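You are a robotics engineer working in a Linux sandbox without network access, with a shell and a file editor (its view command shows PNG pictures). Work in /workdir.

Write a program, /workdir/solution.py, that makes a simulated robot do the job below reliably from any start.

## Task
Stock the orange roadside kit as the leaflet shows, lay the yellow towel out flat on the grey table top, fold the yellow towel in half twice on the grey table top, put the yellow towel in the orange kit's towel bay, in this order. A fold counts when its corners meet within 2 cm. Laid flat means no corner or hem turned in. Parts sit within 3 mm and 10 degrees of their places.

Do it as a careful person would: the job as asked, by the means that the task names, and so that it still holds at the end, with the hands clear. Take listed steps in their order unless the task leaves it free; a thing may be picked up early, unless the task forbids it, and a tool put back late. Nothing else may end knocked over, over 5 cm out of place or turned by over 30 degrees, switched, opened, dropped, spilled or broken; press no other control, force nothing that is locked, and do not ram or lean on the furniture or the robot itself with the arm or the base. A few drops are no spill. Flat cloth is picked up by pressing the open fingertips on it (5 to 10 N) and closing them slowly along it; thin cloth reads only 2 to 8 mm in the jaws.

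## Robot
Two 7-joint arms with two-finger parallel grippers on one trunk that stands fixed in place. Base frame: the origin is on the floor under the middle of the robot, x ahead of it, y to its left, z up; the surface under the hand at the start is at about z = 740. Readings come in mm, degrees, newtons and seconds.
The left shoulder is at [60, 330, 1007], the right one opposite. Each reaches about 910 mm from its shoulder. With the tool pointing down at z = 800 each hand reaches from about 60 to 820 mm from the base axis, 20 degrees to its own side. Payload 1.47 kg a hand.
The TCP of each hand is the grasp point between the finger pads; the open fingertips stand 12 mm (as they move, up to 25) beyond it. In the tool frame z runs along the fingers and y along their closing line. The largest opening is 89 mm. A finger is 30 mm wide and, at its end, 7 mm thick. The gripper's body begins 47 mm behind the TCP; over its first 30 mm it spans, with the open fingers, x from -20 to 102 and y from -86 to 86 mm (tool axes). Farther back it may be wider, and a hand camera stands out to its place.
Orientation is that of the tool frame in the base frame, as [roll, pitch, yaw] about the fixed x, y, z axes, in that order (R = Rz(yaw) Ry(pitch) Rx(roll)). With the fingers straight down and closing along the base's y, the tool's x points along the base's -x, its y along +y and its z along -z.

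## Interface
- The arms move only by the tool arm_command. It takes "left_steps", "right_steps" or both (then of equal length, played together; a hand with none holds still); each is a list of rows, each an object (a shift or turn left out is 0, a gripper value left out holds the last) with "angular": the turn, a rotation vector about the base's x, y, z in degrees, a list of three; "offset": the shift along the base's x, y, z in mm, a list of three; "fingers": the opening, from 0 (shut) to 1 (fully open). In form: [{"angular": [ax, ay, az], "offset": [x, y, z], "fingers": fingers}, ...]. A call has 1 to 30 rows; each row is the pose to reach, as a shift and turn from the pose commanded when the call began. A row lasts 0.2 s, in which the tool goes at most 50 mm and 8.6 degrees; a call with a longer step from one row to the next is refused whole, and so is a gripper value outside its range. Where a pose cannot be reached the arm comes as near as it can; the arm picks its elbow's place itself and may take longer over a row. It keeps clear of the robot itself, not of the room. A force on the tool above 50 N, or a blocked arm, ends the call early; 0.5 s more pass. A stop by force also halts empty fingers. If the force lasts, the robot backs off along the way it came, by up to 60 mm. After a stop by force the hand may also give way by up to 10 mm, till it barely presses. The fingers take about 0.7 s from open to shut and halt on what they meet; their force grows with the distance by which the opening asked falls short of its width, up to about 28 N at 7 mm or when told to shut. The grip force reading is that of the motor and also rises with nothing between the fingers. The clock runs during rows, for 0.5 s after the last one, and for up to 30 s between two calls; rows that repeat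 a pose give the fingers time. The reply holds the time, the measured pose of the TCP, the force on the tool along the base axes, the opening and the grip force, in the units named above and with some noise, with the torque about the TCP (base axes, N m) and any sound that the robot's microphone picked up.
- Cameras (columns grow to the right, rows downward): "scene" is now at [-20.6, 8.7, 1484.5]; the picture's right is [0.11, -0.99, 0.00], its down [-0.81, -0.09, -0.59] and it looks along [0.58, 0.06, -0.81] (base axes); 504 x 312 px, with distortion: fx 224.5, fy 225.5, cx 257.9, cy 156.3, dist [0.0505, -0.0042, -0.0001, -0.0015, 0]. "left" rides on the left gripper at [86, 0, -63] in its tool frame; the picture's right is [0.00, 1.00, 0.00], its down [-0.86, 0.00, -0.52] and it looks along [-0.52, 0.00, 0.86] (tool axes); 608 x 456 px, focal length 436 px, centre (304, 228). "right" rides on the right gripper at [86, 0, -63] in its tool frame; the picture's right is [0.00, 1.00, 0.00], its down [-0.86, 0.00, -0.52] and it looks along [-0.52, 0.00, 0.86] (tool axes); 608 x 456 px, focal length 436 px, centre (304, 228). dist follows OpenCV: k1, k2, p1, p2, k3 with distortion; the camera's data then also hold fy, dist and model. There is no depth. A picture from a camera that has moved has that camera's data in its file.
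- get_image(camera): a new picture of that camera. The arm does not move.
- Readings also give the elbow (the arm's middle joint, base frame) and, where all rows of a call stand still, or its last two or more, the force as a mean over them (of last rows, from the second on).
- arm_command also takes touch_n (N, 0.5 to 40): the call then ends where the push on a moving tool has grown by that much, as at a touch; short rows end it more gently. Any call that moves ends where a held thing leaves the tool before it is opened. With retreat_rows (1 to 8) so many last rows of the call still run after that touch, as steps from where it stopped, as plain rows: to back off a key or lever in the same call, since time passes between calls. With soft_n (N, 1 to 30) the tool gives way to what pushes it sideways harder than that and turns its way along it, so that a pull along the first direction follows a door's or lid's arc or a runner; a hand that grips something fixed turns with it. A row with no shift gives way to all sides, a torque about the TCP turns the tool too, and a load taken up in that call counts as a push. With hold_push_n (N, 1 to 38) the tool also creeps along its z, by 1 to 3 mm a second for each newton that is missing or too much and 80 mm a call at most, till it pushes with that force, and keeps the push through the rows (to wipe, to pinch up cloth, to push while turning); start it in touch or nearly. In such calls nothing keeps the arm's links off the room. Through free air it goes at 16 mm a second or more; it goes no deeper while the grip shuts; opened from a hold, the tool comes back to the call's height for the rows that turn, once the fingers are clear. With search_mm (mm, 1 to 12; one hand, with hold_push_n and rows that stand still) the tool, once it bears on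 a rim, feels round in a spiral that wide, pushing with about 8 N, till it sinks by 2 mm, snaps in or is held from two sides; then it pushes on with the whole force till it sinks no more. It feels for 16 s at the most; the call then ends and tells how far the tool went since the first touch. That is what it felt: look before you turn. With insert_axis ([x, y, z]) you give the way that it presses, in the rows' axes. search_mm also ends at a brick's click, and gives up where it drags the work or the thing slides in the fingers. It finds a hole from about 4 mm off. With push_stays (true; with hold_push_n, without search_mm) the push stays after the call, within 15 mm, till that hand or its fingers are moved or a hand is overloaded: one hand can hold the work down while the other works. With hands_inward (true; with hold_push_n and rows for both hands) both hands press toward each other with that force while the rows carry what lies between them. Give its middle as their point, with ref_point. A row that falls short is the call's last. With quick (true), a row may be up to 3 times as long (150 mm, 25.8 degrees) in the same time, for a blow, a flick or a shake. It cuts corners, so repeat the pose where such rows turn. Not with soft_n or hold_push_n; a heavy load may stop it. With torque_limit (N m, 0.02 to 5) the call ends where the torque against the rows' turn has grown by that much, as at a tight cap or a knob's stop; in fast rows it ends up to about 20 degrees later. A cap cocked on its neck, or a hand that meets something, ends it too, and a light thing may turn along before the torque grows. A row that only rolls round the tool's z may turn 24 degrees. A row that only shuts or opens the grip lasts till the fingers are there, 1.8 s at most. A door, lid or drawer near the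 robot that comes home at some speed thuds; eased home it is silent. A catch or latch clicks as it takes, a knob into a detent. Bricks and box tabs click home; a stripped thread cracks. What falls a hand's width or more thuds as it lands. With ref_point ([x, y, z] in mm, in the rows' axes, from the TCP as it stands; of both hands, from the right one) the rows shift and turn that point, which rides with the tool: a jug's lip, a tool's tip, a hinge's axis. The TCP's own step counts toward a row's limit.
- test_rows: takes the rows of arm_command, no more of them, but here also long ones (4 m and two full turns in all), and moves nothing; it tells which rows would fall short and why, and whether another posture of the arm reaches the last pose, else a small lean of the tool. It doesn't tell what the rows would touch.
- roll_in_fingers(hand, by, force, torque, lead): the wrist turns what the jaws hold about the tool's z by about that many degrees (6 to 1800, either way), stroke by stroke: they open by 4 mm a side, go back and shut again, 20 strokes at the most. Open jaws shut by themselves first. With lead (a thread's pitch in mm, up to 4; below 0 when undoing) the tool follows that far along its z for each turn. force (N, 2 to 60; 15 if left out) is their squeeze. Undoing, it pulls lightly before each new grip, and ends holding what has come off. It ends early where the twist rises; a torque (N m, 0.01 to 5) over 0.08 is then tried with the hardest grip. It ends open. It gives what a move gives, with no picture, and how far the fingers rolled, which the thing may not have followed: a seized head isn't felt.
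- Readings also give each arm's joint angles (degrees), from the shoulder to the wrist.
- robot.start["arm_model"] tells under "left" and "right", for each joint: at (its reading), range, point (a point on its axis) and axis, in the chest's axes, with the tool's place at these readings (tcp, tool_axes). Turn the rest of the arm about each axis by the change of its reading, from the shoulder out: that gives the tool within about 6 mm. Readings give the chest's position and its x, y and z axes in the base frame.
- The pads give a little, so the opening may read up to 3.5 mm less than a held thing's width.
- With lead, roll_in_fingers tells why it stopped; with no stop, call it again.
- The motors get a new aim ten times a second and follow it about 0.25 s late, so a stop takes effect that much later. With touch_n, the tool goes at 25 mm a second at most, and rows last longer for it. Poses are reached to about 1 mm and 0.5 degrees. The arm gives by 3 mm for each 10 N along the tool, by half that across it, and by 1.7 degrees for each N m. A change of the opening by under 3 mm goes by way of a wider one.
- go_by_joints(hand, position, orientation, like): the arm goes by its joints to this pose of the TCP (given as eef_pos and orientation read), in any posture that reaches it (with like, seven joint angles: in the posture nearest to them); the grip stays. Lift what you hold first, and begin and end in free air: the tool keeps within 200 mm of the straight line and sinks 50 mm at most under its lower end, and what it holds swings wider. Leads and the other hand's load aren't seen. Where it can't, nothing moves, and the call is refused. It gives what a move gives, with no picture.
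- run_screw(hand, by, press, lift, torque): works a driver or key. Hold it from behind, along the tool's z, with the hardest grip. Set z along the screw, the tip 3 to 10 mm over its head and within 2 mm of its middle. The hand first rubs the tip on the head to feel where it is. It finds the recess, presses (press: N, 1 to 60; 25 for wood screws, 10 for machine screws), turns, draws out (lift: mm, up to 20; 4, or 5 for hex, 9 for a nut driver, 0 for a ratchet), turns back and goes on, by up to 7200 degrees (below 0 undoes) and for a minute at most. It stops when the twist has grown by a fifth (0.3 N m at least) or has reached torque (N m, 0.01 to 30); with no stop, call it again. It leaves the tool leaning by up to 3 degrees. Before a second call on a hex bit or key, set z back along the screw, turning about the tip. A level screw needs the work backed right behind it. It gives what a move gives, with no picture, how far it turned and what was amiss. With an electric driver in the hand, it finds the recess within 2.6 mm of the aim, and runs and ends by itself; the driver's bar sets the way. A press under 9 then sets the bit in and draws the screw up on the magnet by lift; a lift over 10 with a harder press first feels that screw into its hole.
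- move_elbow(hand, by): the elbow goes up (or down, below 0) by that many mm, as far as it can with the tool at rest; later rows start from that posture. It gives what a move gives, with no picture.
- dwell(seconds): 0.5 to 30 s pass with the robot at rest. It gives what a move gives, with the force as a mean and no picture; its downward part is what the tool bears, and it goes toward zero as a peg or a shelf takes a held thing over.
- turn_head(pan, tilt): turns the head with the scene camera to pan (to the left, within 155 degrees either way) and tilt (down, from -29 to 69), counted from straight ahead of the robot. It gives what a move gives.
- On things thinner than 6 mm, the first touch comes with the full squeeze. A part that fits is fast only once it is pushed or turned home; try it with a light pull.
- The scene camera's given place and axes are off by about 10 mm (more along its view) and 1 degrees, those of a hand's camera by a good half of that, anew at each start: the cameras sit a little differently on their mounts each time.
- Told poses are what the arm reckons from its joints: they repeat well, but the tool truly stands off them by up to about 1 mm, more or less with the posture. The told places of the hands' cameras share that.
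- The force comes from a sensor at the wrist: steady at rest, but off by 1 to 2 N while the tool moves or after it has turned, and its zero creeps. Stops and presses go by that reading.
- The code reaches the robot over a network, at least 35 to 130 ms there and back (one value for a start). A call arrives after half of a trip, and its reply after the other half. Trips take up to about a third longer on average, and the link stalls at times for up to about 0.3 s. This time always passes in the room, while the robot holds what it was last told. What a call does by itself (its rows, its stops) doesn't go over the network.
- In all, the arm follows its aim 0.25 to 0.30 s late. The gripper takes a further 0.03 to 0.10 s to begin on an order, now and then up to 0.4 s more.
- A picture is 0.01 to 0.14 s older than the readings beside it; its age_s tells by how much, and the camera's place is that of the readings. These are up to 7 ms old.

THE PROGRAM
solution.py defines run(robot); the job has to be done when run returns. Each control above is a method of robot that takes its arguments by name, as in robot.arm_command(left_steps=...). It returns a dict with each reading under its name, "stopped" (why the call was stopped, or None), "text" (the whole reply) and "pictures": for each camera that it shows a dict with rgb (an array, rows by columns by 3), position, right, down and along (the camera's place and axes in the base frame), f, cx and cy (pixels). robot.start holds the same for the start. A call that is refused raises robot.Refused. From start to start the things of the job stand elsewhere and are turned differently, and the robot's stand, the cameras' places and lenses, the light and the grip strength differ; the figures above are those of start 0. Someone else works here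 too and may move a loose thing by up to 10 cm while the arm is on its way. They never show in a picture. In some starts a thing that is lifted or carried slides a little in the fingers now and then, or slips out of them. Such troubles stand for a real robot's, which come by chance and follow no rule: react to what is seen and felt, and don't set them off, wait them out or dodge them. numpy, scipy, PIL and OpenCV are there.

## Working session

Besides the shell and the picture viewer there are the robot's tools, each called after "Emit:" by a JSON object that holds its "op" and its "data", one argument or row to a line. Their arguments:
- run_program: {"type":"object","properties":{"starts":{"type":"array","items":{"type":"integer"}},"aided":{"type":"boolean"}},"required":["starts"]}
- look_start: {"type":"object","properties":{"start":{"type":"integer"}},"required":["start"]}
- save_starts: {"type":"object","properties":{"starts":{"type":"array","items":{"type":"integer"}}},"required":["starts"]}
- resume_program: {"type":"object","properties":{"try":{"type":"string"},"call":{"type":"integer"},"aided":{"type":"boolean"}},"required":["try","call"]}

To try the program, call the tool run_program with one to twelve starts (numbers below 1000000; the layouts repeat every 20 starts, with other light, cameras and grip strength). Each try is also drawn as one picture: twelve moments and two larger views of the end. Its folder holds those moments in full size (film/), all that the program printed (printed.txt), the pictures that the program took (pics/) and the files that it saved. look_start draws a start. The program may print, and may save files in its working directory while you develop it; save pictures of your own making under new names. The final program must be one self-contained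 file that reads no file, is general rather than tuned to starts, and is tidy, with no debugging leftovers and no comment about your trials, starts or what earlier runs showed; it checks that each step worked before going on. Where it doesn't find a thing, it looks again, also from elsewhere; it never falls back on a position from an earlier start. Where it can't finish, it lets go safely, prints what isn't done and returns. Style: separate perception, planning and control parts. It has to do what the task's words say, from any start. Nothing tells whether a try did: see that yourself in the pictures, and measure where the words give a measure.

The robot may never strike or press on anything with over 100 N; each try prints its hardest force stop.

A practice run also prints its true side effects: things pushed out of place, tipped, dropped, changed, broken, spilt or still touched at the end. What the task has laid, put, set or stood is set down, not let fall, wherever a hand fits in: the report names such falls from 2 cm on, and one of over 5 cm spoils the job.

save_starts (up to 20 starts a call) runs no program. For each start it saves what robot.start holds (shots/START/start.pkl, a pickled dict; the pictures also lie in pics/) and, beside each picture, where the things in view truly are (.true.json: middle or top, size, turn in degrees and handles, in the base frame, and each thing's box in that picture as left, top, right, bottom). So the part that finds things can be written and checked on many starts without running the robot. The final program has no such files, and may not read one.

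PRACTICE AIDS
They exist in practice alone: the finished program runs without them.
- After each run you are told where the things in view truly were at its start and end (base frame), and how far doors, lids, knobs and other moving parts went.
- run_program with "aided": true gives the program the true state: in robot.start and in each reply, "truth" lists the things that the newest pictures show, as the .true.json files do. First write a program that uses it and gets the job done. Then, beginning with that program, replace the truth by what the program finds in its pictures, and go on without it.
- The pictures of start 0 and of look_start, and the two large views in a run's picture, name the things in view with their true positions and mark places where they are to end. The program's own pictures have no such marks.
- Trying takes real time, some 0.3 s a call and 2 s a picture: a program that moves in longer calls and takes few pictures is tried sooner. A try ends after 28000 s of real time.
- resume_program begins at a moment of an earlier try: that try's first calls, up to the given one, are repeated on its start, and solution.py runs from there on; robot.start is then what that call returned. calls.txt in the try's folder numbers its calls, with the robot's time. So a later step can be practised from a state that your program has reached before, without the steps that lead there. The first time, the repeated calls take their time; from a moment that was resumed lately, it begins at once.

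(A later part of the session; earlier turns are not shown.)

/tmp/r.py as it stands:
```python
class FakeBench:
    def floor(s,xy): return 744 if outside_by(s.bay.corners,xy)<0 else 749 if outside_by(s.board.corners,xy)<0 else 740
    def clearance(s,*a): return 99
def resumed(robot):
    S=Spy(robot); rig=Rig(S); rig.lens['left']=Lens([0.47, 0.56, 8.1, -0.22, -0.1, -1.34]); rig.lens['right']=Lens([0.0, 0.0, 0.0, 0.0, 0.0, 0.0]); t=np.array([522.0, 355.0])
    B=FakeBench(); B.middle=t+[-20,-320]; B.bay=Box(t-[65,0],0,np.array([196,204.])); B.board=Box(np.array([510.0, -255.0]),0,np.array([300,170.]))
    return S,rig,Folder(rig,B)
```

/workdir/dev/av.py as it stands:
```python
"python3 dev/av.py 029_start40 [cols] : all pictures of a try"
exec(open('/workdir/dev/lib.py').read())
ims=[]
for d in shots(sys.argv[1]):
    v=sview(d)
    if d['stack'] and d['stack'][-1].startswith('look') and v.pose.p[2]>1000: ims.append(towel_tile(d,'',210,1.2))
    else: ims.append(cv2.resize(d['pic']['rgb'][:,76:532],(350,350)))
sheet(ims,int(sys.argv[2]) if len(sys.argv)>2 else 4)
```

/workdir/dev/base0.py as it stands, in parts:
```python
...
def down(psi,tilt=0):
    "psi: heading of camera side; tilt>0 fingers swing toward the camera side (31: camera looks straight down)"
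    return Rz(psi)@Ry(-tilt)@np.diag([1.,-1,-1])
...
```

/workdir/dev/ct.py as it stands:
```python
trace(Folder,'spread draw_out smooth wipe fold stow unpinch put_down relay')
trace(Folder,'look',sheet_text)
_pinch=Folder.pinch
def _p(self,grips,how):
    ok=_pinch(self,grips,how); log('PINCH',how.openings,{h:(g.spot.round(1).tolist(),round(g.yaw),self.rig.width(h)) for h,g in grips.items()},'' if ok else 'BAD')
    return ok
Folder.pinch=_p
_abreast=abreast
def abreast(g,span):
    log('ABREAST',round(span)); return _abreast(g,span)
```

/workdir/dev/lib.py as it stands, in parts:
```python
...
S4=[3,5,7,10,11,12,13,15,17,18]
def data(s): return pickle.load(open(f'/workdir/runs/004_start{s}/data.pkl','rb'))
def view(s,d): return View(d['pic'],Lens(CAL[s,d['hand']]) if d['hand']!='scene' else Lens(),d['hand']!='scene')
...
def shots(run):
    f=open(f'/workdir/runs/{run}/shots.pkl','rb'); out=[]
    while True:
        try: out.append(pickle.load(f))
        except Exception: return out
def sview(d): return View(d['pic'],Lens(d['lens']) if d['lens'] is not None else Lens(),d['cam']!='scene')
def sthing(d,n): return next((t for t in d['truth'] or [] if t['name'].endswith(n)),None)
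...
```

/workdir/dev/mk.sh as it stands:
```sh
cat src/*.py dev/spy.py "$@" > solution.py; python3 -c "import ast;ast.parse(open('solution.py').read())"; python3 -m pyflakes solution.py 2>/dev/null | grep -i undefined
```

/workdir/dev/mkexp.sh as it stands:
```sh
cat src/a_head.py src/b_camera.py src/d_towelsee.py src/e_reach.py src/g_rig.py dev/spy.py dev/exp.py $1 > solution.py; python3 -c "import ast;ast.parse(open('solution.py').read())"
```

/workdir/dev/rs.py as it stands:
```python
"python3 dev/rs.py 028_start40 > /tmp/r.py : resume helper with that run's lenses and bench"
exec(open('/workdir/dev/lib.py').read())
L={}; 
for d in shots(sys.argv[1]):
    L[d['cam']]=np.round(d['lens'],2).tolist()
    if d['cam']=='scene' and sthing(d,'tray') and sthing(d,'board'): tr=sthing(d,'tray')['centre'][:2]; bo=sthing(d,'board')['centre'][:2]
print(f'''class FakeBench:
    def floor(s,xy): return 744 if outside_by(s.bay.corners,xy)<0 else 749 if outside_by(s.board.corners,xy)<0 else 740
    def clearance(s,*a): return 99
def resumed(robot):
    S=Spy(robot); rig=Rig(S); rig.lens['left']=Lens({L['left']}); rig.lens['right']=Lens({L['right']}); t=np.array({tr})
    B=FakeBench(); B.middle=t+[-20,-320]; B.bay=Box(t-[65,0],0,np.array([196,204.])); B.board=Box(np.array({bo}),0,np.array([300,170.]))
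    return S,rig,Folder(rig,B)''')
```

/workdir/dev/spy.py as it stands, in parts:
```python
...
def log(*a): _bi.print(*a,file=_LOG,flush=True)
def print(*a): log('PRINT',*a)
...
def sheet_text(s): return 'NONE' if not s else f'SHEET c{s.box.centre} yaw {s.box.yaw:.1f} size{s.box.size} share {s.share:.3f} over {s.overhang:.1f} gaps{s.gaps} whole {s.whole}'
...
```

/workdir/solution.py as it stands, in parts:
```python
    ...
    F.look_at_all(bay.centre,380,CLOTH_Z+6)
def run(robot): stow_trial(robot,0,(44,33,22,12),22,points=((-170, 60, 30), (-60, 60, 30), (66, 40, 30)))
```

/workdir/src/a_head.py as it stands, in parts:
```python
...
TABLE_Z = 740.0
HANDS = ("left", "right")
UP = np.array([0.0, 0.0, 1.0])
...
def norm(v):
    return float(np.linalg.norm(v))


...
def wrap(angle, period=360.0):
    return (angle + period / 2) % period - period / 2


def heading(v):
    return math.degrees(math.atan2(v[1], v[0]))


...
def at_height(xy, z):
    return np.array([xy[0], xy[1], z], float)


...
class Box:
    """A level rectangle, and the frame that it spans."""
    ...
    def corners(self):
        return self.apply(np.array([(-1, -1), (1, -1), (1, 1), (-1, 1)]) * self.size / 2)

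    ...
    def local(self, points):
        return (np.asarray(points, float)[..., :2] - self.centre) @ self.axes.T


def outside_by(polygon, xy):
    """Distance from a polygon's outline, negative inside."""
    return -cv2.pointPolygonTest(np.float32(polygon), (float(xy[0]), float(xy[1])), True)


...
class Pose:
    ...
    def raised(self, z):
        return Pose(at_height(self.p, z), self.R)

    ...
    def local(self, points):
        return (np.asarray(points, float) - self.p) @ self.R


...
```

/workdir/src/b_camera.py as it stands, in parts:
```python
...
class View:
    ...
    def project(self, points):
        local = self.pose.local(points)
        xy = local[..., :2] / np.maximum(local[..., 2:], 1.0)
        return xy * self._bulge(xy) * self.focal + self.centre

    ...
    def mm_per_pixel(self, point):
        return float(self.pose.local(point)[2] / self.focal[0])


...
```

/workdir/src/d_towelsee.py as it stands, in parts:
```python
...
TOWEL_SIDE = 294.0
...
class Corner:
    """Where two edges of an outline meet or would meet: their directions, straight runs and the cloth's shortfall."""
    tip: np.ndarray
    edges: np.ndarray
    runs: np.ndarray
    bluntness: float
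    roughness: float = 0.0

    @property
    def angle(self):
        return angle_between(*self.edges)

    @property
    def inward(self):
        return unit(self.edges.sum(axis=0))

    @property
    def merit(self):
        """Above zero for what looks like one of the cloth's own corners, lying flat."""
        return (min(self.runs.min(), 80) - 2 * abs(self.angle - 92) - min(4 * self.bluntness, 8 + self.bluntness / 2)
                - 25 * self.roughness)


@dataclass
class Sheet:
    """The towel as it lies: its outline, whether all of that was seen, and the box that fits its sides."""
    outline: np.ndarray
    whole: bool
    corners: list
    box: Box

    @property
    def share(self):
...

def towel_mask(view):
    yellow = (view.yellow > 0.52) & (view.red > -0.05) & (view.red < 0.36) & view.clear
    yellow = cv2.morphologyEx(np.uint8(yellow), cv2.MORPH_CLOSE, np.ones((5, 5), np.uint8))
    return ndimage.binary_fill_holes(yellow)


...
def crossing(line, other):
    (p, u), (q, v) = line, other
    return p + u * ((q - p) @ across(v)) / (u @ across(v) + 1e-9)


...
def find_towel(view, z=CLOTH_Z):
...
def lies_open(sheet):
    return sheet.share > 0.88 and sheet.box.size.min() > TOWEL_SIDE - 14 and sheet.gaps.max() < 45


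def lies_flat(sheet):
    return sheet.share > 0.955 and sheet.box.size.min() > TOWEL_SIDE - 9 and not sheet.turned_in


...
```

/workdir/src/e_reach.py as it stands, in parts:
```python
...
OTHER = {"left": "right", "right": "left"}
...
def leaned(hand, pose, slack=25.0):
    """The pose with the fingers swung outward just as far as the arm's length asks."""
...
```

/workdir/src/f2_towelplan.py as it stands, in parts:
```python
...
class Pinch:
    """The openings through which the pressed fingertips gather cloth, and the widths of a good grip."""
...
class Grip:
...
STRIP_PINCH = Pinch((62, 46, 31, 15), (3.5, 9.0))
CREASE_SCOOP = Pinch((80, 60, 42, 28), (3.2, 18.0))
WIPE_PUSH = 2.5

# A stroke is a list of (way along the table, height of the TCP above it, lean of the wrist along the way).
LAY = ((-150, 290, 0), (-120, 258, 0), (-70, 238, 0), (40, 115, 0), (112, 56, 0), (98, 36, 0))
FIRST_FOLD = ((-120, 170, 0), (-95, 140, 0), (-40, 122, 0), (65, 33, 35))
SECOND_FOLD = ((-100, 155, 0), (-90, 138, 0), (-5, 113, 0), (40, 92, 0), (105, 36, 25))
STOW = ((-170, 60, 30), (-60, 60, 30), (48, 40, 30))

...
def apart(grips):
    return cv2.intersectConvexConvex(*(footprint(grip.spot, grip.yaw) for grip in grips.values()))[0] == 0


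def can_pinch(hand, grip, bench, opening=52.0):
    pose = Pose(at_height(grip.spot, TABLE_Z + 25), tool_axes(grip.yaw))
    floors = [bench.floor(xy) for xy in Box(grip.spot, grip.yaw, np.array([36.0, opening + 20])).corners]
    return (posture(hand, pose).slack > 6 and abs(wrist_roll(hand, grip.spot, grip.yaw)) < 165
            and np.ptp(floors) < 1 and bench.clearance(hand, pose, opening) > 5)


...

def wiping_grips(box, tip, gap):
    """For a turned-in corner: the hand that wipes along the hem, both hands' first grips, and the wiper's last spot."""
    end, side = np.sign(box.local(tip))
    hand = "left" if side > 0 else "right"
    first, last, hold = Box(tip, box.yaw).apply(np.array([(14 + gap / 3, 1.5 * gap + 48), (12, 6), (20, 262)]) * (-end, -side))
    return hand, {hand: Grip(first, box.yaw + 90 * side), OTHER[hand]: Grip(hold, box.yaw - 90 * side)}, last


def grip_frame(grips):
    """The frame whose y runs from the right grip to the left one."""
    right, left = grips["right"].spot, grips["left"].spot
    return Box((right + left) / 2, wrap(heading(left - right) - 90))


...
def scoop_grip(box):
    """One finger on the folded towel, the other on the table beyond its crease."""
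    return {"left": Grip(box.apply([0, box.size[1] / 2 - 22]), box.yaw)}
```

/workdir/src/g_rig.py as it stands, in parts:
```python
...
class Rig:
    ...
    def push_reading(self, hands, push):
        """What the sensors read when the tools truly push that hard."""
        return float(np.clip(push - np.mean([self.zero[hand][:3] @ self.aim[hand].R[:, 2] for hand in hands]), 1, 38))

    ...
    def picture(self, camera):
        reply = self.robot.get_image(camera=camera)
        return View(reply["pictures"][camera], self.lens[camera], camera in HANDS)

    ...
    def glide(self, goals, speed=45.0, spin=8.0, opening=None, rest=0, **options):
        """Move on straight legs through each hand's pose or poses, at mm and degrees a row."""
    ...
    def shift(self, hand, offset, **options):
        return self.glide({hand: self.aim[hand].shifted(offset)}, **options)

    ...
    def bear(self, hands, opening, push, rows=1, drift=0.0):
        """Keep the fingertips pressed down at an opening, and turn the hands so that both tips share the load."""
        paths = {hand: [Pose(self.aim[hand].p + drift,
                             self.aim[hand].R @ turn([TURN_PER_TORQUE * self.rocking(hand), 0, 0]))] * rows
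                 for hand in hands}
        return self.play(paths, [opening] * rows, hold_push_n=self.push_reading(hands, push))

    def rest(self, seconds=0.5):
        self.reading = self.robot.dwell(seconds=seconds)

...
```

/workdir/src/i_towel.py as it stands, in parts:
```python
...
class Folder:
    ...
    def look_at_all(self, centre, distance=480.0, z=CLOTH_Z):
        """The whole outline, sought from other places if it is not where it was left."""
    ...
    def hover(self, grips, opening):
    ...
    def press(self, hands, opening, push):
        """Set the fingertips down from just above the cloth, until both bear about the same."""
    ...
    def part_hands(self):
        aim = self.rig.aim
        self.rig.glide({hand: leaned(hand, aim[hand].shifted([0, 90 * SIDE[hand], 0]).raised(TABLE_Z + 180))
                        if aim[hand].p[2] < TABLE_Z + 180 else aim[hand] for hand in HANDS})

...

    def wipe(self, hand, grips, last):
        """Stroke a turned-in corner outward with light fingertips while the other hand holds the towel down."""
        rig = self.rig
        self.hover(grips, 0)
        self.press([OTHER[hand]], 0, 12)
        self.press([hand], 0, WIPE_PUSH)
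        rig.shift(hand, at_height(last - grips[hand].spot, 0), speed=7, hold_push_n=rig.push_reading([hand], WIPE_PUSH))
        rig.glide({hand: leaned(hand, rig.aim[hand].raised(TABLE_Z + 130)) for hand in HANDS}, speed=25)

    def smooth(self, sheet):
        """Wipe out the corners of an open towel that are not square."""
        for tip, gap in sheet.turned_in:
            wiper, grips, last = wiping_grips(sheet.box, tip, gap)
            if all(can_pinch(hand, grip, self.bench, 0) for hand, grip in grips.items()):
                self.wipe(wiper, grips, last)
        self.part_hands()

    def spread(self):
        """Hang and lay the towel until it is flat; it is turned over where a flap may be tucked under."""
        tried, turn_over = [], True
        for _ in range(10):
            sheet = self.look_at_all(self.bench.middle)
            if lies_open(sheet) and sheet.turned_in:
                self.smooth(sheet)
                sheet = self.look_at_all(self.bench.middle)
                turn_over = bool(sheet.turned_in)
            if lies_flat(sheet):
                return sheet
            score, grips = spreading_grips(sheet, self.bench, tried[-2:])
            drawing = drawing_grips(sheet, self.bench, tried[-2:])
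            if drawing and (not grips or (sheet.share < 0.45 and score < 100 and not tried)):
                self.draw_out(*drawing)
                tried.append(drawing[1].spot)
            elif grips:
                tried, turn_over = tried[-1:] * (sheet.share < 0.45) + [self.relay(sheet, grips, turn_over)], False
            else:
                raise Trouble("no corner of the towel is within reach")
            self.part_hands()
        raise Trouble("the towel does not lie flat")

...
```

```bash
cd /workdir && cat > dev/ga.py <<'E'
"per relay: grip distance to nearest true corner, widths, and resulting corner geometry"
import sys,glob,re,ast,numpy as np
for d in sorted(glob.glob(f'/workdir/runs/{sys.argv[1]}_start*'),key=lambda d:int(d.split('start')[1])):
    T=None; pend=None; fz=''
    for l in open(d+'/log.txt'):
        m=re.search(r'# (\d+) .*TOWEL (\[\[.*\]\]) (\S+) (\S+)',l)
        if m:
            T=np.array(ast.literal_eval(m[2])); n=m[1]
            if pend: print(pend,fz,'-> #'+n,m[3],'sides',[f'{i}{(i+1)%4}:{int(np.linalg.norm(T[i]-T[(i+1)%4]))}' for i in range(4)],T[:,2]-740); pend=None
        if re.match(r'>+ relay',l): flip='True' in l; inrelay=True; k=-9
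        if l.startswith('PINCH (52') and 'left' in l and 'right' in l:
            g=ast.literal_eval(l[l.index('{'):l.rindex('}')+1]); s=d.split('start')[1]+(' F ' if flip else ' - ')
            for h,(p,yaw,w) in g.items():
                i=np.linalg.norm(T[:,:2]-p,axis=1).argmin(); v=T[i,:2]-p; a=np.radians(yaw)
                s+=f"{h[0]}:c{i} {abs(v@[-np.sin(a),np.cos(a)]):.0f}/{abs(v@[np.cos(a),np.sin(a)]):.0f} w{w} "
            pend=s
        if l.startswith('ABREAST'): k=0; pend+=' S'+l.split()[1]
        if re.match(r'>+ unpinch',l) and pend: k=1
        elif pend and k==1: fz=' Fz'+str(re.findall(r'F\[[^,]*,[^,]*,([^\]]*)\]',l)); k=2
E
python3 dev/ga.py 031
```

```text
0 F l:c0 38/19 w3.1 r:c1 36/20 w2.5  S261  Fz['5.7', '9.2'] -> #72 0.76 sides ['01:295', '12:218', '23:285', '30:208'] [ 2  4  1 21]
0 - l:c3 28/10 w2.5 r:c2 39/19 w2.8  S255  Fz['0.1', '-0.2'] -> #98 1.0 sides ['01:295', '12:295', '23:281', '30:280'] [ 1  1  1 11]
0 F l:c0 37/21 w2.8 r:c1 37/20 w2.5  S258  Fz['0.9', '0.7'] -> #138 0.83 sides ['01:275', '12:176', '23:273', '30:209'] [11  3  1  1]
0 - l:c3 18/3 w2.8 r:c2 38/18 w3.1  S257  Fz['0.3', '5.7'] -> #163 0.95 sides ['01:296', '12:259', '23:272', '30:272'] [2 1 1 1]
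0 - l:c0 37/19 w2.8 r:c1 39/19 w2.8  S256  Fz['0.3', '0.1'] -> #191 0.98 sides ['01:283', '12:296', '23:274', '30:275'] [2 1 1 1]
6 F l:c1 38/17 w3.2 r:c2 37/21 w3.2  S255  Fz['6.3', '0.5'] -> #70 0.74 sides ['01:222', '12:275', '23:163', '30:290'] [ 1  3  3 13]
6 - l:c0 39/18 w2.8 r:c3 23/14 w2.8  S262  Fz['-0.1', '0.2'] -> #95 1.0 sides ['01:293', '12:291', '23:286', '30:293'] [ 1  1  1 15]
10 F l:c0 38/14 w3.3 r:c3 6/31 w3.3  S252  Fz['5.3', '4.6'] -> #72 0.74 sides ['01:207', '12:296', '23:143', '30:280'] [3 2 1 2]
10 - l:c1 38/20 w3.3 r:c2 37/21 w3.0  S256  Fz['0.1', '-0.2'] -> #100 1.0 sides ['01:294', '12:295', '23:285', '30:285'] [1 1 1 1]
15 F l:c0 35/15 w3.2 r:c1 34/21 w2.8  S256  Fz['5.6', '6.0'] -> #73 0.83 sides ['01:274', '12:211', '23:295', '30:223'] [ 8 21  3  1]
15 - l:c3 33/17 w2.8 r:c2 37/20 w3.2  S260  Fz['0.1', '0.4'] -> #99 0.99 sides ['01:285', '12:294', '23:294', '30:295'] [1 1 3 1]
15 F l:c3 35/19 w2.8 r:c0 26/18 w4.3  S256  Fz['10.0', '0.1'] -> #141 0.85 sides ['01:222', '12:295', '23:194', '30:279'] [12 12  1  3]
15 - l:c2 36/20 w2.4 r:c1 35/15 w2.8  S257  Fz['0.8', '0.4'] -> #167 0.91 sides ['01:290', '12:293', '23:237', '30:295'] [3 9 1 1]
15 - l:c3 37/17 w2.4 r:c0 35/22 w2.4  S252  Fz['0.5', '0.3'] -> #193 0.95 sides ['01:290', '12:295', '23:261', '30:284'] [1 8 1 1]
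15 - l:c2 35/19 w3.2 r:c1 37/18 w3.2  S256  Fz['2.2', '0.0'] -> #218 0.94 sides ['01:291', '12:292', '23:245', '30:291'] [1 9 1 1]
20 F l:c3 8/11 w8.8 r:c0 38/19 w11.6  S251  Fz['0.7', '0.2'] -> #70 0.79 sides ['01:173', '12:297', '23:236', '30:262'] [8 1 1 3]
20 - l:c2 37/22 w3.2 r:c1 38/19 w3.2  S257  Fz['5.0', '0.1'] -> #98 1.0 sides ['01:292', '12:294', '23:266', '30:265'] [ 1  1  1 15]
20 F l:c0 32/19 w3.2 r:c1 38/21 w2.4  S252  Fz['5.8', '1.1'] -> #138 0.83 sides ['01:283', '12:185', '23:265', '30:185'] [3 3 1 1]
20 - l:c3 5/11 w4.0 r:c2 36/20 w2.4  S251  Fz['0.4', '-0.1'] -> #166 0.95 sides ['01:295', '12:293', '23:263', '30:229'] [1 1 1 7]
20 - l:c0 36/20 w2.4 r:c1 38/19 w2.4  S253  Fz['0.4', '0.1'] -> #194 0.98 sides ['01:278', '12:291', '23:262', '30:254'] [1 3 1 1]
26 F l:c1 39/16 w2.4 r:c2 37/22 w3.1  S251  Fz['9.5', '6.4'] -> #74 0.89 sides ['01:218', '12:281', '23:213', '30:287'] [ 1  6 10 13]
26 - l:c0 38/18 w2.8 r:c3 19/13 w2.8  S257  Fz['0.0', '-0.3'] -> #100 0.99 sides ['01:291', '12:289', '23:276', '30:280'] [ 1  1  5 10]
26 F l:c1 37/22 w3.1 r:c2 38/9 w2.8  S257  Fz['2.6', '8.1'] -> #141 0.82 sides ['01:191', '12:262', '23:208', '30:293'] [ 1 15  3  1]
26 - l:c0 35/20 w2.8 r:c3 38/17 w2.4  S262  Fz['0.1', '0.6'] -> #166 0.96 sides ['01:291', '12:290', '23:263', '30:288'] [1 8 1 1]
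26 - l:c1 32/18 w3.1 r:c2 35/22 w2.4  S256  Fz['3.8', '3.4'] -> #193 1.0 sides ['01:293', '12:289', '23:293', '30:293'] [1 5 1 1]
30 F l:c0 38/18 w2.9 r:c3 8/35 w2.9  S250  Fz['0.3', '0.2'] -> #71 0.73 sides ['01:191', '12:295', '23:192', '30:247'] [7 1 1 2]
30 - l:c1 38/20 w2.9 r:c2 38/19 w2.9  S255  Fz['-0.2', '0.0'] -> #99 1.0 sides ['01:293', '12:295', '23:285', '30:288'] [3 1 1 3]
35 F l:c0 35/16 w2.3 r:c3 8/20 w2.3  S246  Fz['0.3', '5.4'] -> #72 0.7 sides ['01:197', '12:291', '23:134', '30:261'] [ 1  1 22  2]
35 - l:c1 39/19 w2.7 r:c3 26/55 w2.7  S304  Fz['-0.2', '0.3'] -> #97 0.55 sides ['01:293', '12:261', '23:133', '30:274'] [1 1 1 1]
35 - l:c1 37/19 w3.1 r:c0 36/20 w2.3  S260  Fz['0.3', '5.1'] -> #124 0.97 sides ['01:297', '12:291', '23:286', '30:274'] [1 1 1 1]
```

```bash
cd /workdir && python3 - <<'E'
import re
def sub(f,a,b):
    s=open(f).read(); assert s.count(a)==1,(f,a,s.count(a)); open(f,'w').write(s.replace(a,b))
def between(f,a,b,new):
    s=open(f).read(); i=s.index(a); j=s.index(b,i+1); open(f,'w').write(s[:i]+new+s[j:])
f='src/d_towelsee.py'
between(f,'    @property\n    def turned_in','def towel_mask','''    @property
    def tips(self):
        """Where the hems would meet near each corner of the box."""
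        tips = []
        for xy, gap in zip(self.box.corners, self.gaps):
            offsets = np.abs(Box(xy, self.box.yaw).local(self.outline))
            ring = np.abs(np.hypot(*offsets.T) - 1.6 * gap - 40) < 27
            sides = [self.outline[ring & (offsets.argmax(axis=1) == axis)] for axis in (0, 1)]
            tip = crossing(*map(fit_line, sides)) if min(map(len, sides)) > 4 else xy
            tips.append(tip if norm(tip - xy) < 2 * gap + 5 else xy)
        return np.array(tips)

    @property
    def flaws(self):
        """Corners that are turned in or end a pleated hem, each with the box's axis along which to wipe."""
        tips, gaps = self.tips, self.gaps
        flaws = {k: 1 for k in range(4) if outside_by(self.outline, tips[k]) > 7}
        for k, ends in enumerate(((0, 1), (1, 2), (2, 3), (3, 0))):
            if norm(tips[ends[0]] - tips[ends[1]]) < TOWEL_SIDE - 16:
                flaws[max(ends, key=gaps.item)] = k % 2
        return flaws


''')
sub(f,'and not sheet.turned_in','and not sheet.flaws')
f='src/f2_towelplan.py'
sub(f,'CREASE_SCOOP = Pinch((80, 60, 42, 28), (3.2, 18.0))\nWIPE_PUSH = 2.5','CREASE_SCOOP = Pinch((44, 33, 22, 12), (2.2, 12.0))\nWIPE_PUSH, WIPE_OPENING = 3.0, 12.0')
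sub(f,'(112, 56, 0), (98, 36, 0))','(96, 50, 0), (86, 34, 0), (104, 34, 0))')
sub(f,'SECOND_FOLD = ((-100, 155, 0), (-90, 138, 0), (-5, 113, 0), (40, 92, 0), (105, 36, 25))','SECOND_FOLD = ((-150, 155, 0), (-135, 132, 0), (-60, 118, 10), (10, 90, 30), (60, 55, 42), (110, 32, 42))')
sub(f,'(48, 40, 30))','(66, 40, 30))')
sub(f,'box.size[1] / 2 - 22]','box.size[1] / 2 - 6]')
between(f,'def wiping_grips','def grip_frame','''def wiping_grips(sheet, index, axis, bench):
    """The hand that wipes along a hem into a corner, both hands' first grips, and the wiper's last spot."""
    tip, gap = sheet.box.corners[index], sheet.gaps[index]
    inward = (-np.sign(sheet.box.local(tip))[:, None] * sheet.box.axes)[[axis, 1 - axis]]
    first, last, hold = tip + np.array([(1.5 * gap + 48, 14 + gap / 3), (11, 13), (262, 24)]) @ inward
    leftward = np.array([0, 1] if axis else [np.sign(tip[1]), 0])
    wiper = "left" if (first - hold) @ leftward > 0 else "right"
    way = heading(inward[0])
    for yaw in sorted((way + 90, way - 90), key=lambda yaw: abs(wrap(yaw))) + [way + 180]:
        for hold_yaw in (way, way + 90, way - 90):
            grips = {wiper: Grip(first, yaw), OTHER[wiper]: Grip(hold, hold_yaw)}
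            if (apart(grips) and can_pinch(wiper, Grip(last, yaw), bench, WIPE_OPENING)
                    and all(can_pinch(hand, grip, bench, WIPE_OPENING) for hand, grip in grips.items())):
                return wiper, grips, last
    return None


''')
f='src/i_towel.py'
between(f,'    def wipe','            score, grips = spreading_grips','''    def wipe(self, hand, grips, last):
        """Stroke along a hem with light fingertips while the other hand holds it down, and press the corner flat."""
        rig = self.rig
        self.hover(grips, WIPE_OPENING)
        self.press([OTHER[hand]], WIPE_OPENING, 12)
        self.press([hand], WIPE_OPENING, WIPE_PUSH)
        rig.shift(hand, at_height(last - grips[hand].spot, 0), speed=7, hold_push_n=rig.push_reading([hand], WIPE_PUSH))
        rig.bear([hand], WIPE_OPENING, 10, rows=HOLD_ROWS)
        rig.glide({hand: leaned(hand, rig.aim[hand].raised(TABLE_Z + 130)) for hand in HANDS}, speed=25)
        self.part_hands()

    def smooth(self, sheet):
        """Wipe out the flaws of an open towel, each twice at most; gives the towel as it then lies."""
        wiped = []
        while lies_open(sheet):
            plans = {index: wiping_grips(sheet, index, axis, self.bench) for index, axis in sheet.flaws.items()}
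            index = next((index for index in plans if plans[index] and wiped.count(index) < 2), None)
            if index is None:
                break
            self.wipe(*plans[index])
            wiped.append(index)
            sheet = self.look_at_all(self.bench.middle)
        return sheet

    def spread(self):
        """Hang and lay the towel until it is flat; it is turned over where a flap may be tucked under."""
        tried, turn_over = [], True
        for _ in range(10):
            sheet = self.smooth(self.look_at_all(self.bench.middle))
            if lies_flat(sheet):
                return sheet
            turn_over = turn_over or (lies_open(sheet) and bool(sheet.flaws))
''')
open('dev/ed.py','w').write('''def sub(f,a,b):
    f='/workdir/src/'+f; s=open(f).read(); assert s.count(a)==1,(f,a,s.count(a)); open(f,'w').write(s.replace(a,b))
def between(f,a,b,new):
    f='/workdir/src/'+f; s=open(f).read(); i=s.index(a); j=s.index(b,i+1) if b else len(s); open(f,'w').write(s[:i]+new+s[j:])
''')
E
cat > /tmp/t.py <<'E'
exec(open('/workdir/dev/lib.py').read())
for s in (0,6,10,15,20,26,30,35):
    for d in shots(f'031_start{s}'):
        t=sthing(d,'towel')
        if d['stack'] and d['stack'][-1].startswith('look') and t and t['lies_open']>0.88:
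            sh=find_towel(sview(d)); T=np.array(t['own_corners']); o=[np.linalg.norm(T[:,:2]-c,axis=1).argmin() for c in sh.box.corners]; T=T[o]; P=sh.tips
            print(s,d['n'],t['lies_open'],'open' if lies_open(sh) else '-','FLAT' if lies_flat(sh) else '',sh.flaws,'blunt',np.int32([outside_by(sh.outline,p) for p in P]),'hems',np.int32([norm(P[i]-P[(i+1)%4]) for i in range(4)]),'| true',np.int32([norm(T[i]-T[(i+1)%4]) for i in range(4)]),np.int32(T[:,2]-740))
E
python3 /tmp/t.py
```

```text
0 98 1.0 open  {2: 1} blunt [ 0  2 15  1] hems [291 296 295 288] | true [295 281 280 295] [ 1  1 11  1]
0 111 0.99 open  {1: 1, 2: 1} blunt [ 0  8 14  1] hems [286 295 296 287] | true [289 275 279 294] [ 1  1 12  1]
0 163 0.95 -  {0: 1, 3: 1, 1: 0} blunt [ 7  1  1 21] hems [264 295 292 287] | true [259 296 272 272] [1 1 2 1]
0 191 0.98 open  {1: 1, 3: 1} blunt [ 1 10 -2 20] hems [302 280 287 293] | true [296 283 275 274] [1 1 2 1]
6 95 1.0 open FLAT {} blunt [1 0 2 0] hems [294 303 290 289] | true [286 293 293 291] [ 1 15  1  1]
10 100 1.0 open  {1: 1} blunt [2 8 1 2] hems [283 291 293 296] | true [285 285 294 295] [1 1 1 1]
15 99 0.99 open FLAT {} blunt [4 1 1 1] hems [290 293 294 286] | true [294 294 295 285] [1 3 1 1]
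15 112 1.0 open  {0: 1} blunt [8 1 1 5] hems [295 294 293 291] | true [295 295 293 280] [1 3 1 1]
15 167 0.91 -  {3: 0} blunt [ 2  0 -1  2] hems [278 288 240 288] | true [290 295 237 293] [9 3 1 1]
15 193 0.95 -  {2: 0} blunt [1 2 1 5] hems [288 285 260 297] | true [290 284 261 295] [8 1 1 1]
15 218 0.94 -  {3: 0} blunt [2 2 0 0] hems [289 290 244 282] | true [291 291 245 292] [9 1 1 1]
20 98 1.0 open  {3: 1} blunt [ 1  3  2 24] hems [290 293 289 292] | true [292 294 266 265] [ 1  1  1 15]
20 111 1.0 open  {3: 1} blunt [ 3  3  2 15] hems [287 294 293 291] | true [290 294 279 272] [ 1  1  1 25]
20 166 0.95 -  {3: 0} blunt [ 3  1  1 22] hems [292 291 253 293] | true [293 295 229 263] [1 1 1 7]
20 194 0.98 open  {3: 1, 1: 0} blunt [ 2  3  6 25] hems [276 280 291 292] | true [291 278 254 262] [1 3 1 1]
20 207 0.98 open  {3: 1, 1: 0} blunt [ 1  2  6 24] hems [276 280 294 292] | true [288 279 256 264] [1 3 1 1]
26 74 0.89 -  {1: 0, 3: 0} blunt [4 9 0 0] hems [251 292 249 286] | true [213 287 218 281] [10 13  1  6]
26 100 0.99 open  {1: 1} blunt [ 2 13  1  1] hems [291 293 289 285] | true [276 280 291 289] [ 5 10  1  1]
26 113 0.99 open FLAT {} blunt [1 0 3 1] hems [290 294 288 286] | true [285 289 291 290] [ 5 13  1  1]
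26 166 0.96 -  {0: 0} blunt [0 0 0 4] hems [260 283 288 285] | true [263 290 291 288] [1 1 8 1]
26 193 1.0 open FLAT {} blunt [0 1 2 3] hems [289 288 293 292] | true [293 289 293 293] [1 1 5 1]
30 99 1.0 open FLAT {} blunt [3 4 3 2] hems [285 292 295 296] | true [285 288 293 295] [1 3 3 1]
35 124 0.97 open  {1: 1} blunt [5 9 3 1] hems [278 302 289 292] | true [274 297 291 286] [1 1 1 1]
```

```bash
cd /workdir && sed -i 's/tips\[k\]) > 7}/tips[k]) > 10}/' src/d_towelsee.py && python3 dev/rs.py 031_start20 > /tmp/r.py && cat > /tmp/e.py <<'E'
HOLD_ROWS=25
def run(robot):
    S,rig,F=resumed(robot)
    sheet=find_towel(rig.picture('left')); log(sheet_text(sheet))
    sheet=F.smooth(sheet); log('FLAT',lies_flat(sheet))
    rig.rest(5); rig.picture('left')
E
sh dev/mk.sh dev/ct.py /tmp/r.py /tmp/e.py
```

```text
(no output)
```

Emit:
{"op": "resume_program", "data": {
  "try": "031_start20",
  "call": 98,
  "aided": true
}}

```text
start 20: the program ran to its end; ended at 199 s after 17 calls; force stops 0; side effects: none; picture: runs/034_start20/film.png
truly, at the start (base frame, mm): green grease pot middle [673.0, -283.0, 767.0], turned 30.0 degrees; red tape roll middle [464.0, -199.0, 758.0], turned 11.0 degrees; spare wheel bearing middle [334.0, -290.0, 750.0], turned -174.0 degrees; yellow paste bottle middle [550.0, -302.0, 783.0], turned -95.0 degrees; gold wheel nut middle [775.0, -177.0, 755.0], turned 112.0 degrees; gold wheel nut middle [632.0, -88.0, 755.0], turned 89.0 degrees; gold wheel nut middle [570.0, -98.0, 755.0], turned -173.0 degrees; blue penlight middle [369.0, -116.0, 778.0], turned -95.0 degrees; yellow towel middle [479.0, 120.0, 756.0], its own corners [[511.0, 234.0, 741.0], [587.0, 104.0, 741.0], [525.0, 56.0, 760.0],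 [407.0, 116.0, 743.0]], 35% lying open; grey table top top [670.0, 95.0, 740.0], turned -90.0 degrees; orange kit's towel bay top [457.0, 405.0, 744.0], turned -90.0 degrees; orange kit tray middle [522.0, 405.0, 750.0], turned -90.0 degrees; roadside kit leaflet middle [806.0, 91.0, 873.0], turned -90.0 degrees
truly, at the end (base frame, mm): green grease pot middle [673.0, -283.0, 767.0], turned 30.0 degrees; red tape roll middle [464.0, -199.0, 758.0], turned 11.0 degrees; spare wheel bearing middle [334.0, -290.0, 750.0], turned -174.0 degrees; yellow paste bottle middle [550.0, -302.0, 783.0], turned -95.0 degrees; gold wheel nut middle [775.0, -177.0, 755.0], turned 112.0 degrees; gold wheel nut middle [632.0, -88.0, 755.0], turned 89.0 degrees; gold wheel nut middle [570.0, -98.0, 755.0], turned -173.0 degrees; blue penlight middle [369.0, -116.0, 778.0], turned -95.0 degrees; yellow towel middle [524.0, 85.0, 741.0], its own corners [[377.0, -64.0, 741.0], [668.0, -61.0, 741.0], [671.0, 233.0, 741.0], [384.0, 227.0, 760.0]], 100% lying open; grey table top top [670.0, 95.0, 740.0], turned -90.0 degrees; orange kit's towel bay top [457.0, 405.0, 744.0], turned -90.0 degrees; spares board middle [529.0, -247.0, 744.0], turned -89.0 degrees
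```

```bash
cd /workdir; R=$(ls runs | tail -1); cat runs/$R/log.txt | sed 's/ M\[[^]]*\] o\[[^]]*\] j\[[^]]*\]//g' | cut -c1-170; python3 dev/av.py $R 4
```

```text
  # 1 get_image left TOWEL [[377, -67, 741], [669, -62, 741], [671, 232, 741], [407, 196, 755]] 1.0 755.0
SHEET c[524.1  82.3] yaw 0.4 size[294.5 291.3] share 0.981 over 2.3 gaps[ 1.   5.8  1.7 26.4] whole True
> smooth
>> wipe:left
  # 2 arm 168.6 2 l p[399.6,249.1,909.9] F[0.0,-0.4,0.7] w12.4 r p[401.4,-144.3,910.2] F[-0.1,0.2,0.0] w12.0  
  # 3 arm 170.6 4 l p[400.2,139.7,849.6] F[-0.2,-0.4,0.2] w12.4 r p[401.6,-34.9,849.7] F[0.0,-0.2,0.3] w12.0  
  # 4 arm 172.4 6 l p[399.4,140.0,775.0] F[0.1,-0.4,0.6] w12.4 r p[401.1,-35.2,775.3] F[0.2,0.1,0.1] w12.0  
  # 5 arm 173.3 7 r p[401.4,-35.1,767.5] F[0.2,0.0,0.1] w12.0  
  # 6 arm 174.5 10 r p[402.6,-33.7,766.8] F[-2.0,-3.3,15.5] w12.0 hold_=12.1  
  # 7 arm 175.4 12 l p[399.4,140.0,767.2] F[0.0,-0.2,1.1] w12.4  
  # 8 arm 176.7 15 l p[399.3,140.0,766.8] F[-0.1,0.0,3.2] w12.4 hold_=3.6  
  # 9 arm 179.7 23 l p[389.2,215.6,766.9] F[-0.1,-2.9,3.4] w12.4 hold_=3.6  
  # 10 arm 185.4 37 l p[389.5,215.8,766.7] F[-2.6,-3.1,11.0] w12.8 hold_=10.6  
  # 11 arm 187.8 40 l p[389.4,215.7,868.7] F[0.0,-0.4,0.6] w12.4 r p[401.2,-34.6,868.0] F[-0.2,-0.2,0.1] w12.0  
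  # 12 arm 189.1 41 l p[388.9,306.1,919.2] F[0.0,-0.2,0.6] w12.4 r p[401.3,-124.9,919.9] F[0.0,-0.2,0.2] w12.0  
<< wipe:left @ 12 
  # 13 arm 190.7 42 r p[419.8,-400.6,1040.1] F[0.2,-0.9,-0.2] w12.0  
>> look:left:0:31
  # 14 arm 192.7 45 l p[460.9,84.8,1120.6] F[0.3,0.0,0.0] w88.8  
  # 15 get_image left TOWEL [[377, -64, 741], [668, -61, 741], [671, 233, 741], [384, 227, 760]] 1.0 760.0
<< look:left:0:31 @ 15 SHEET c[523.4  84.6] yaw 0.1 size[293.5 293.5] share 0.994 over 2.0 gaps[2.5 5.4 1.9 3.8] whole True
< smooth @ 15 
FLAT True
  # 16 dwe 198.5 50 l p[460.8,85.1,1120.3] F[0.4,0.0,-0.1] w88.8 r p[420.1,-400.4,1040.0] F[0.3,-0.6,-0.2] w12.0  
  # 17 get_image left TOWEL [[377, -64, 741], [668, -61, 741], [671, 233, 741], [384, 227, 760]] 1.0 760.0
```

View /tmp/m.png

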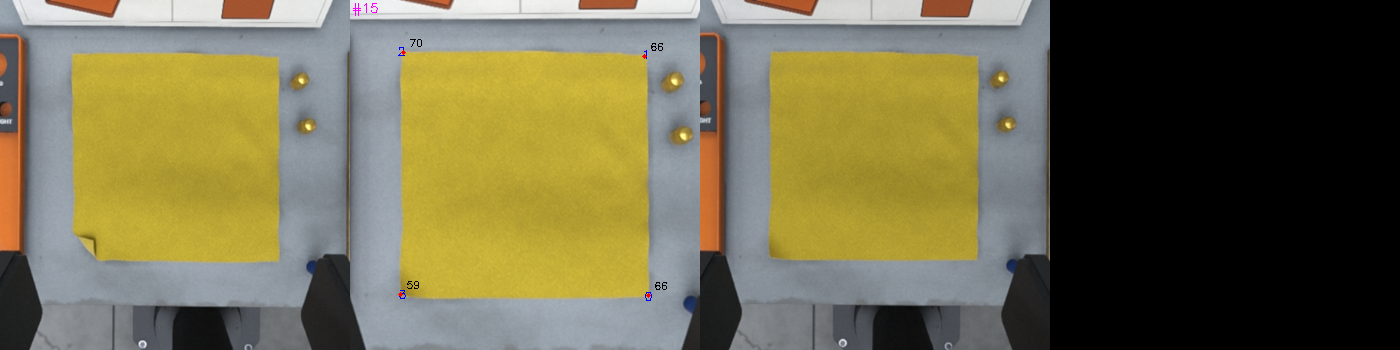

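```bash
cd /workdir && cat > /tmp/e.py <<'E'
HOLD_ROWS=2
def run(robot):
    S,rig,F=resumed(robot)
    sheet=find_towel(rig.picture('left')); log(sheet_text(sheet))
    w,g,last=wiping_grips(sheet,3,1,F.bench)
    F.wipe(w,g,last); rig.picture('left')
    for rows,spot,push in ((2,last+[4,-4],25),(90,last+[4,-4],10)):
        F.hover({w:Grip(spot,g[w].yaw)},12); F.press([w],12,push); rig.bear([w],12,push,rows=rows); rig.shift(w,100*UP); rig.picture('left')
E
sh dev/mk.sh dev/ct.py /tmp/r.py /tmp/e.py
```

```text
(no output)
```

Emit:
{"op": "resume_program", "data": {
  "try": "031_start20",
  "call": 98,
  "aided": true
}}

```text
start 20: the program ran to its end; ended at 219 s after 31 calls; force stops 0; side effects: none; picture: runs/035_start20/film.png
truly, at the start (base frame, mm): green grease pot middle [673.0, -283.0, 767.0], turned 30.0 degrees; red tape roll middle [464.0, -199.0, 758.0], turned 11.0 degrees; spare wheel bearing middle [334.0, -290.0, 750.0], turned -174.0 degrees; yellow paste bottle middle [550.0, -302.0, 783.0], turned -95.0 degrees; gold wheel nut middle [775.0, -177.0, 755.0], turned 112.0 degrees; gold wheel nut middle [632.0, -88.0, 755.0], turned 89.0 degrees; gold wheel nut middle [570.0, -98.0, 755.0], turned -173.0 degrees; blue penlight middle [369.0, -116.0, 778.0], turned -95.0 degrees; yellow towel middle [479.0, 120.0, 756.0], its own corners [[511.0, 234.0, 741.0], [587.0, 104.0, 741.0], [525.0, 56.0, 760.0], [407.0, 116.0, 743.0]], 35% lying open; grey table top top [670.0, 95.0, 740.0], turned -90.0 degrees; orange kit's towel bay top [457.0, 405.0, 744.0], turned -90.0 degrees; orange kit tray middle [522.0, 405.0, 750.0], turned -90.0 degrees; roadside kit leaflet middle [806.0, 91.0, 873.0], turned -90.0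 degrees
truly, at the end (base frame, mm): red tape roll middle [464.0, -199.0, 758.0], turned 11.0 degrees; spare wheel bearing middle [334.0, -290.0, 750.0], turned -174.0 degrees; yellow paste bottle middle [550.0, -302.0, 783.0], turned -95.0 degrees; gold wheel nut middle [632.0, -88.0, 755.0], turned 89.0 degrees; gold wheel nut middle [570.0, -98.0, 755.0], turned -173.0 degrees; blue penlight middle [369.0, -116.0, 778.0], turned -95.0 degrees; yellow towel middle [524.0, 84.0, 741.0], its own corners [[377.0, -64.0, 741.0], [669.0, -62.0, 741.0], [671.0, 232.0, 741.0], [385.0, 227.0, 760.0]], 100% lying open; grey table top top [670.0, 95.0, 740.0], turned -90.0 degrees; orange kit's towel bay top [457.0, 405.0, 744.0], turned -90.0 degrees; spares board middle [529.0, -247.0, 744.0], turned -89.0 degrees; orange kit tray middle [522.0, 405.0, 750.0], turned -90.0 degrees; roadside kit leaflet middle [806.0, 91.0, 873.0], turned -90.0 degrees
```

```bash
cd /workdir; R=$(ls runs | tail -1); grep "TOWEL\|STOP" runs/$R/log.txt | cut -c1-170
```

```text
  # 1 get_image left TOWEL [[377, -67, 741], [669, -62, 741], [671, 232, 741], [407, 196, 755]] 1.0 755.0
  # 14 get_image left TOWEL [[377, -64, 741], [669, -62, 741], [671, 232, 741], [384, 227, 760]] 1.0 760.0
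  # 22 get_image left TOWEL [[377, -64, 741], [669, -62, 741], [671, 232, 741], [385, 227, 760]] 1.0 760.0
  # 31 get_image left TOWEL [[377, -64, 741], [669, -62, 741], [671, 232, 741], [385, 227, 760]] 1.0 760.0
```

```bash
cd /workdir && python3 - <<'E'
exec(open('dev/ed.py').read())
sub('i_towel.py','        rig.bear([hand], WIPE_OPENING, 10, rows=HOLD_ROWS)\n','')
sub('i_towel.py','holds it down, and press the corner flat.','holds its far end down.')
E
cat > /tmp/t.py <<'E'
exec(open('/workdir/dev/lib.py').read())
rows={}
for s in S4:
    for d in data(s):
        if isinstance(d['tag'],tuple):
            t=d['tag'][1]; v=view(s,d); u,w=np.int32(v.project(t['centre'])); h=int(48/v.mm_per_pixel(t['centre']))
            im=cv2.resize(cv2.getRectSubPix(v.rgb,(2*h,2*h),(float(u),float(w))),(190,190),interpolation=cv2.INTER_CUBIC); cv2.putText(im,str(s),(2,12),0,.45,(255,0,255),1)
            rows.setdefault(t['name'],[]).append(im)
print(t, v.mm_per_pixel(t['centre']))
ims=[]
for n,l in rows.items():
    idx=np.linspace(0,len(l)-1,8).astype(int); ims+=[l[i] for i in idx]
sheet(ims,8)
E
python3 /tmp/t.py; ls runs/002_start0 runs/002_start0/pics | head -40
```

```text
{'name': 'spare wheel bearing', 'centre': [704.0, -180.0, 750.0], 'size': [39.0, 39.0, 20.0], 'yaw': 50.0, 'tilt': 0, 'foot_top_z': [740.0, 760.0]} 0.5482894708157866
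runs/002_start0:
calls.txt
film
film.png
leaf.pkl
leaf1.pkl
leaf2.pkl
leaf3.pkl
leaf4.pkl
parts.pkl
pics
printed.txt
solution.py
tray.pkl
tray2.pkl

runs/002_start0/pics:
000_left.json
000_left.png
000_right.json
000_right.png
000_scene.json
000_scene.png
002_left.json
002_left.png
004_left.json
004_left.png
007_left.json
007_left.png
009_left.json
009_left.png
012_left.json
012_left.png
014_left.json
014_left.png
016_left.json
016_left.png
019_right.json
019_right.png
```

View /tmp/m.png

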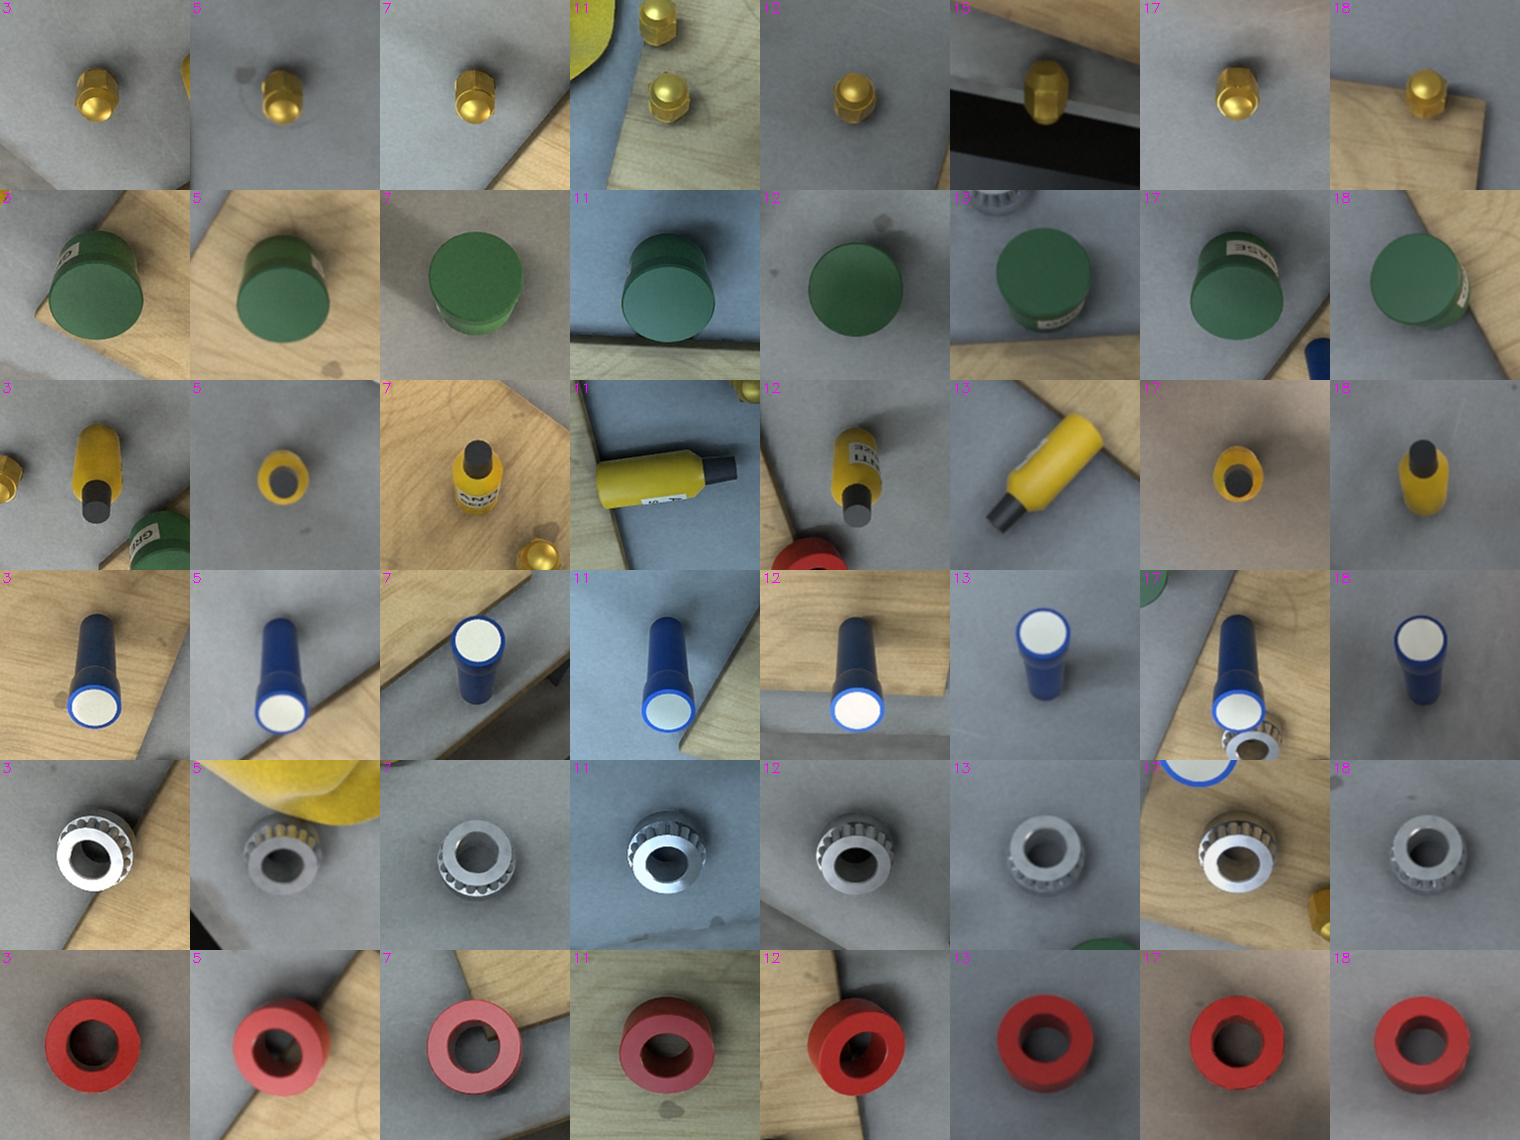

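```bash
cd /workdir && python3 - <<'E'
exec(open('/workdir/dev/lib.py').read())
ims=[cv2.imread(f'runs/002_start0/pics/{n:03d}_left.png')[...,::-1] for n in (2,4,9,12,14,16)]
sheet(ims,3)
E
```

```text
(no output)
```

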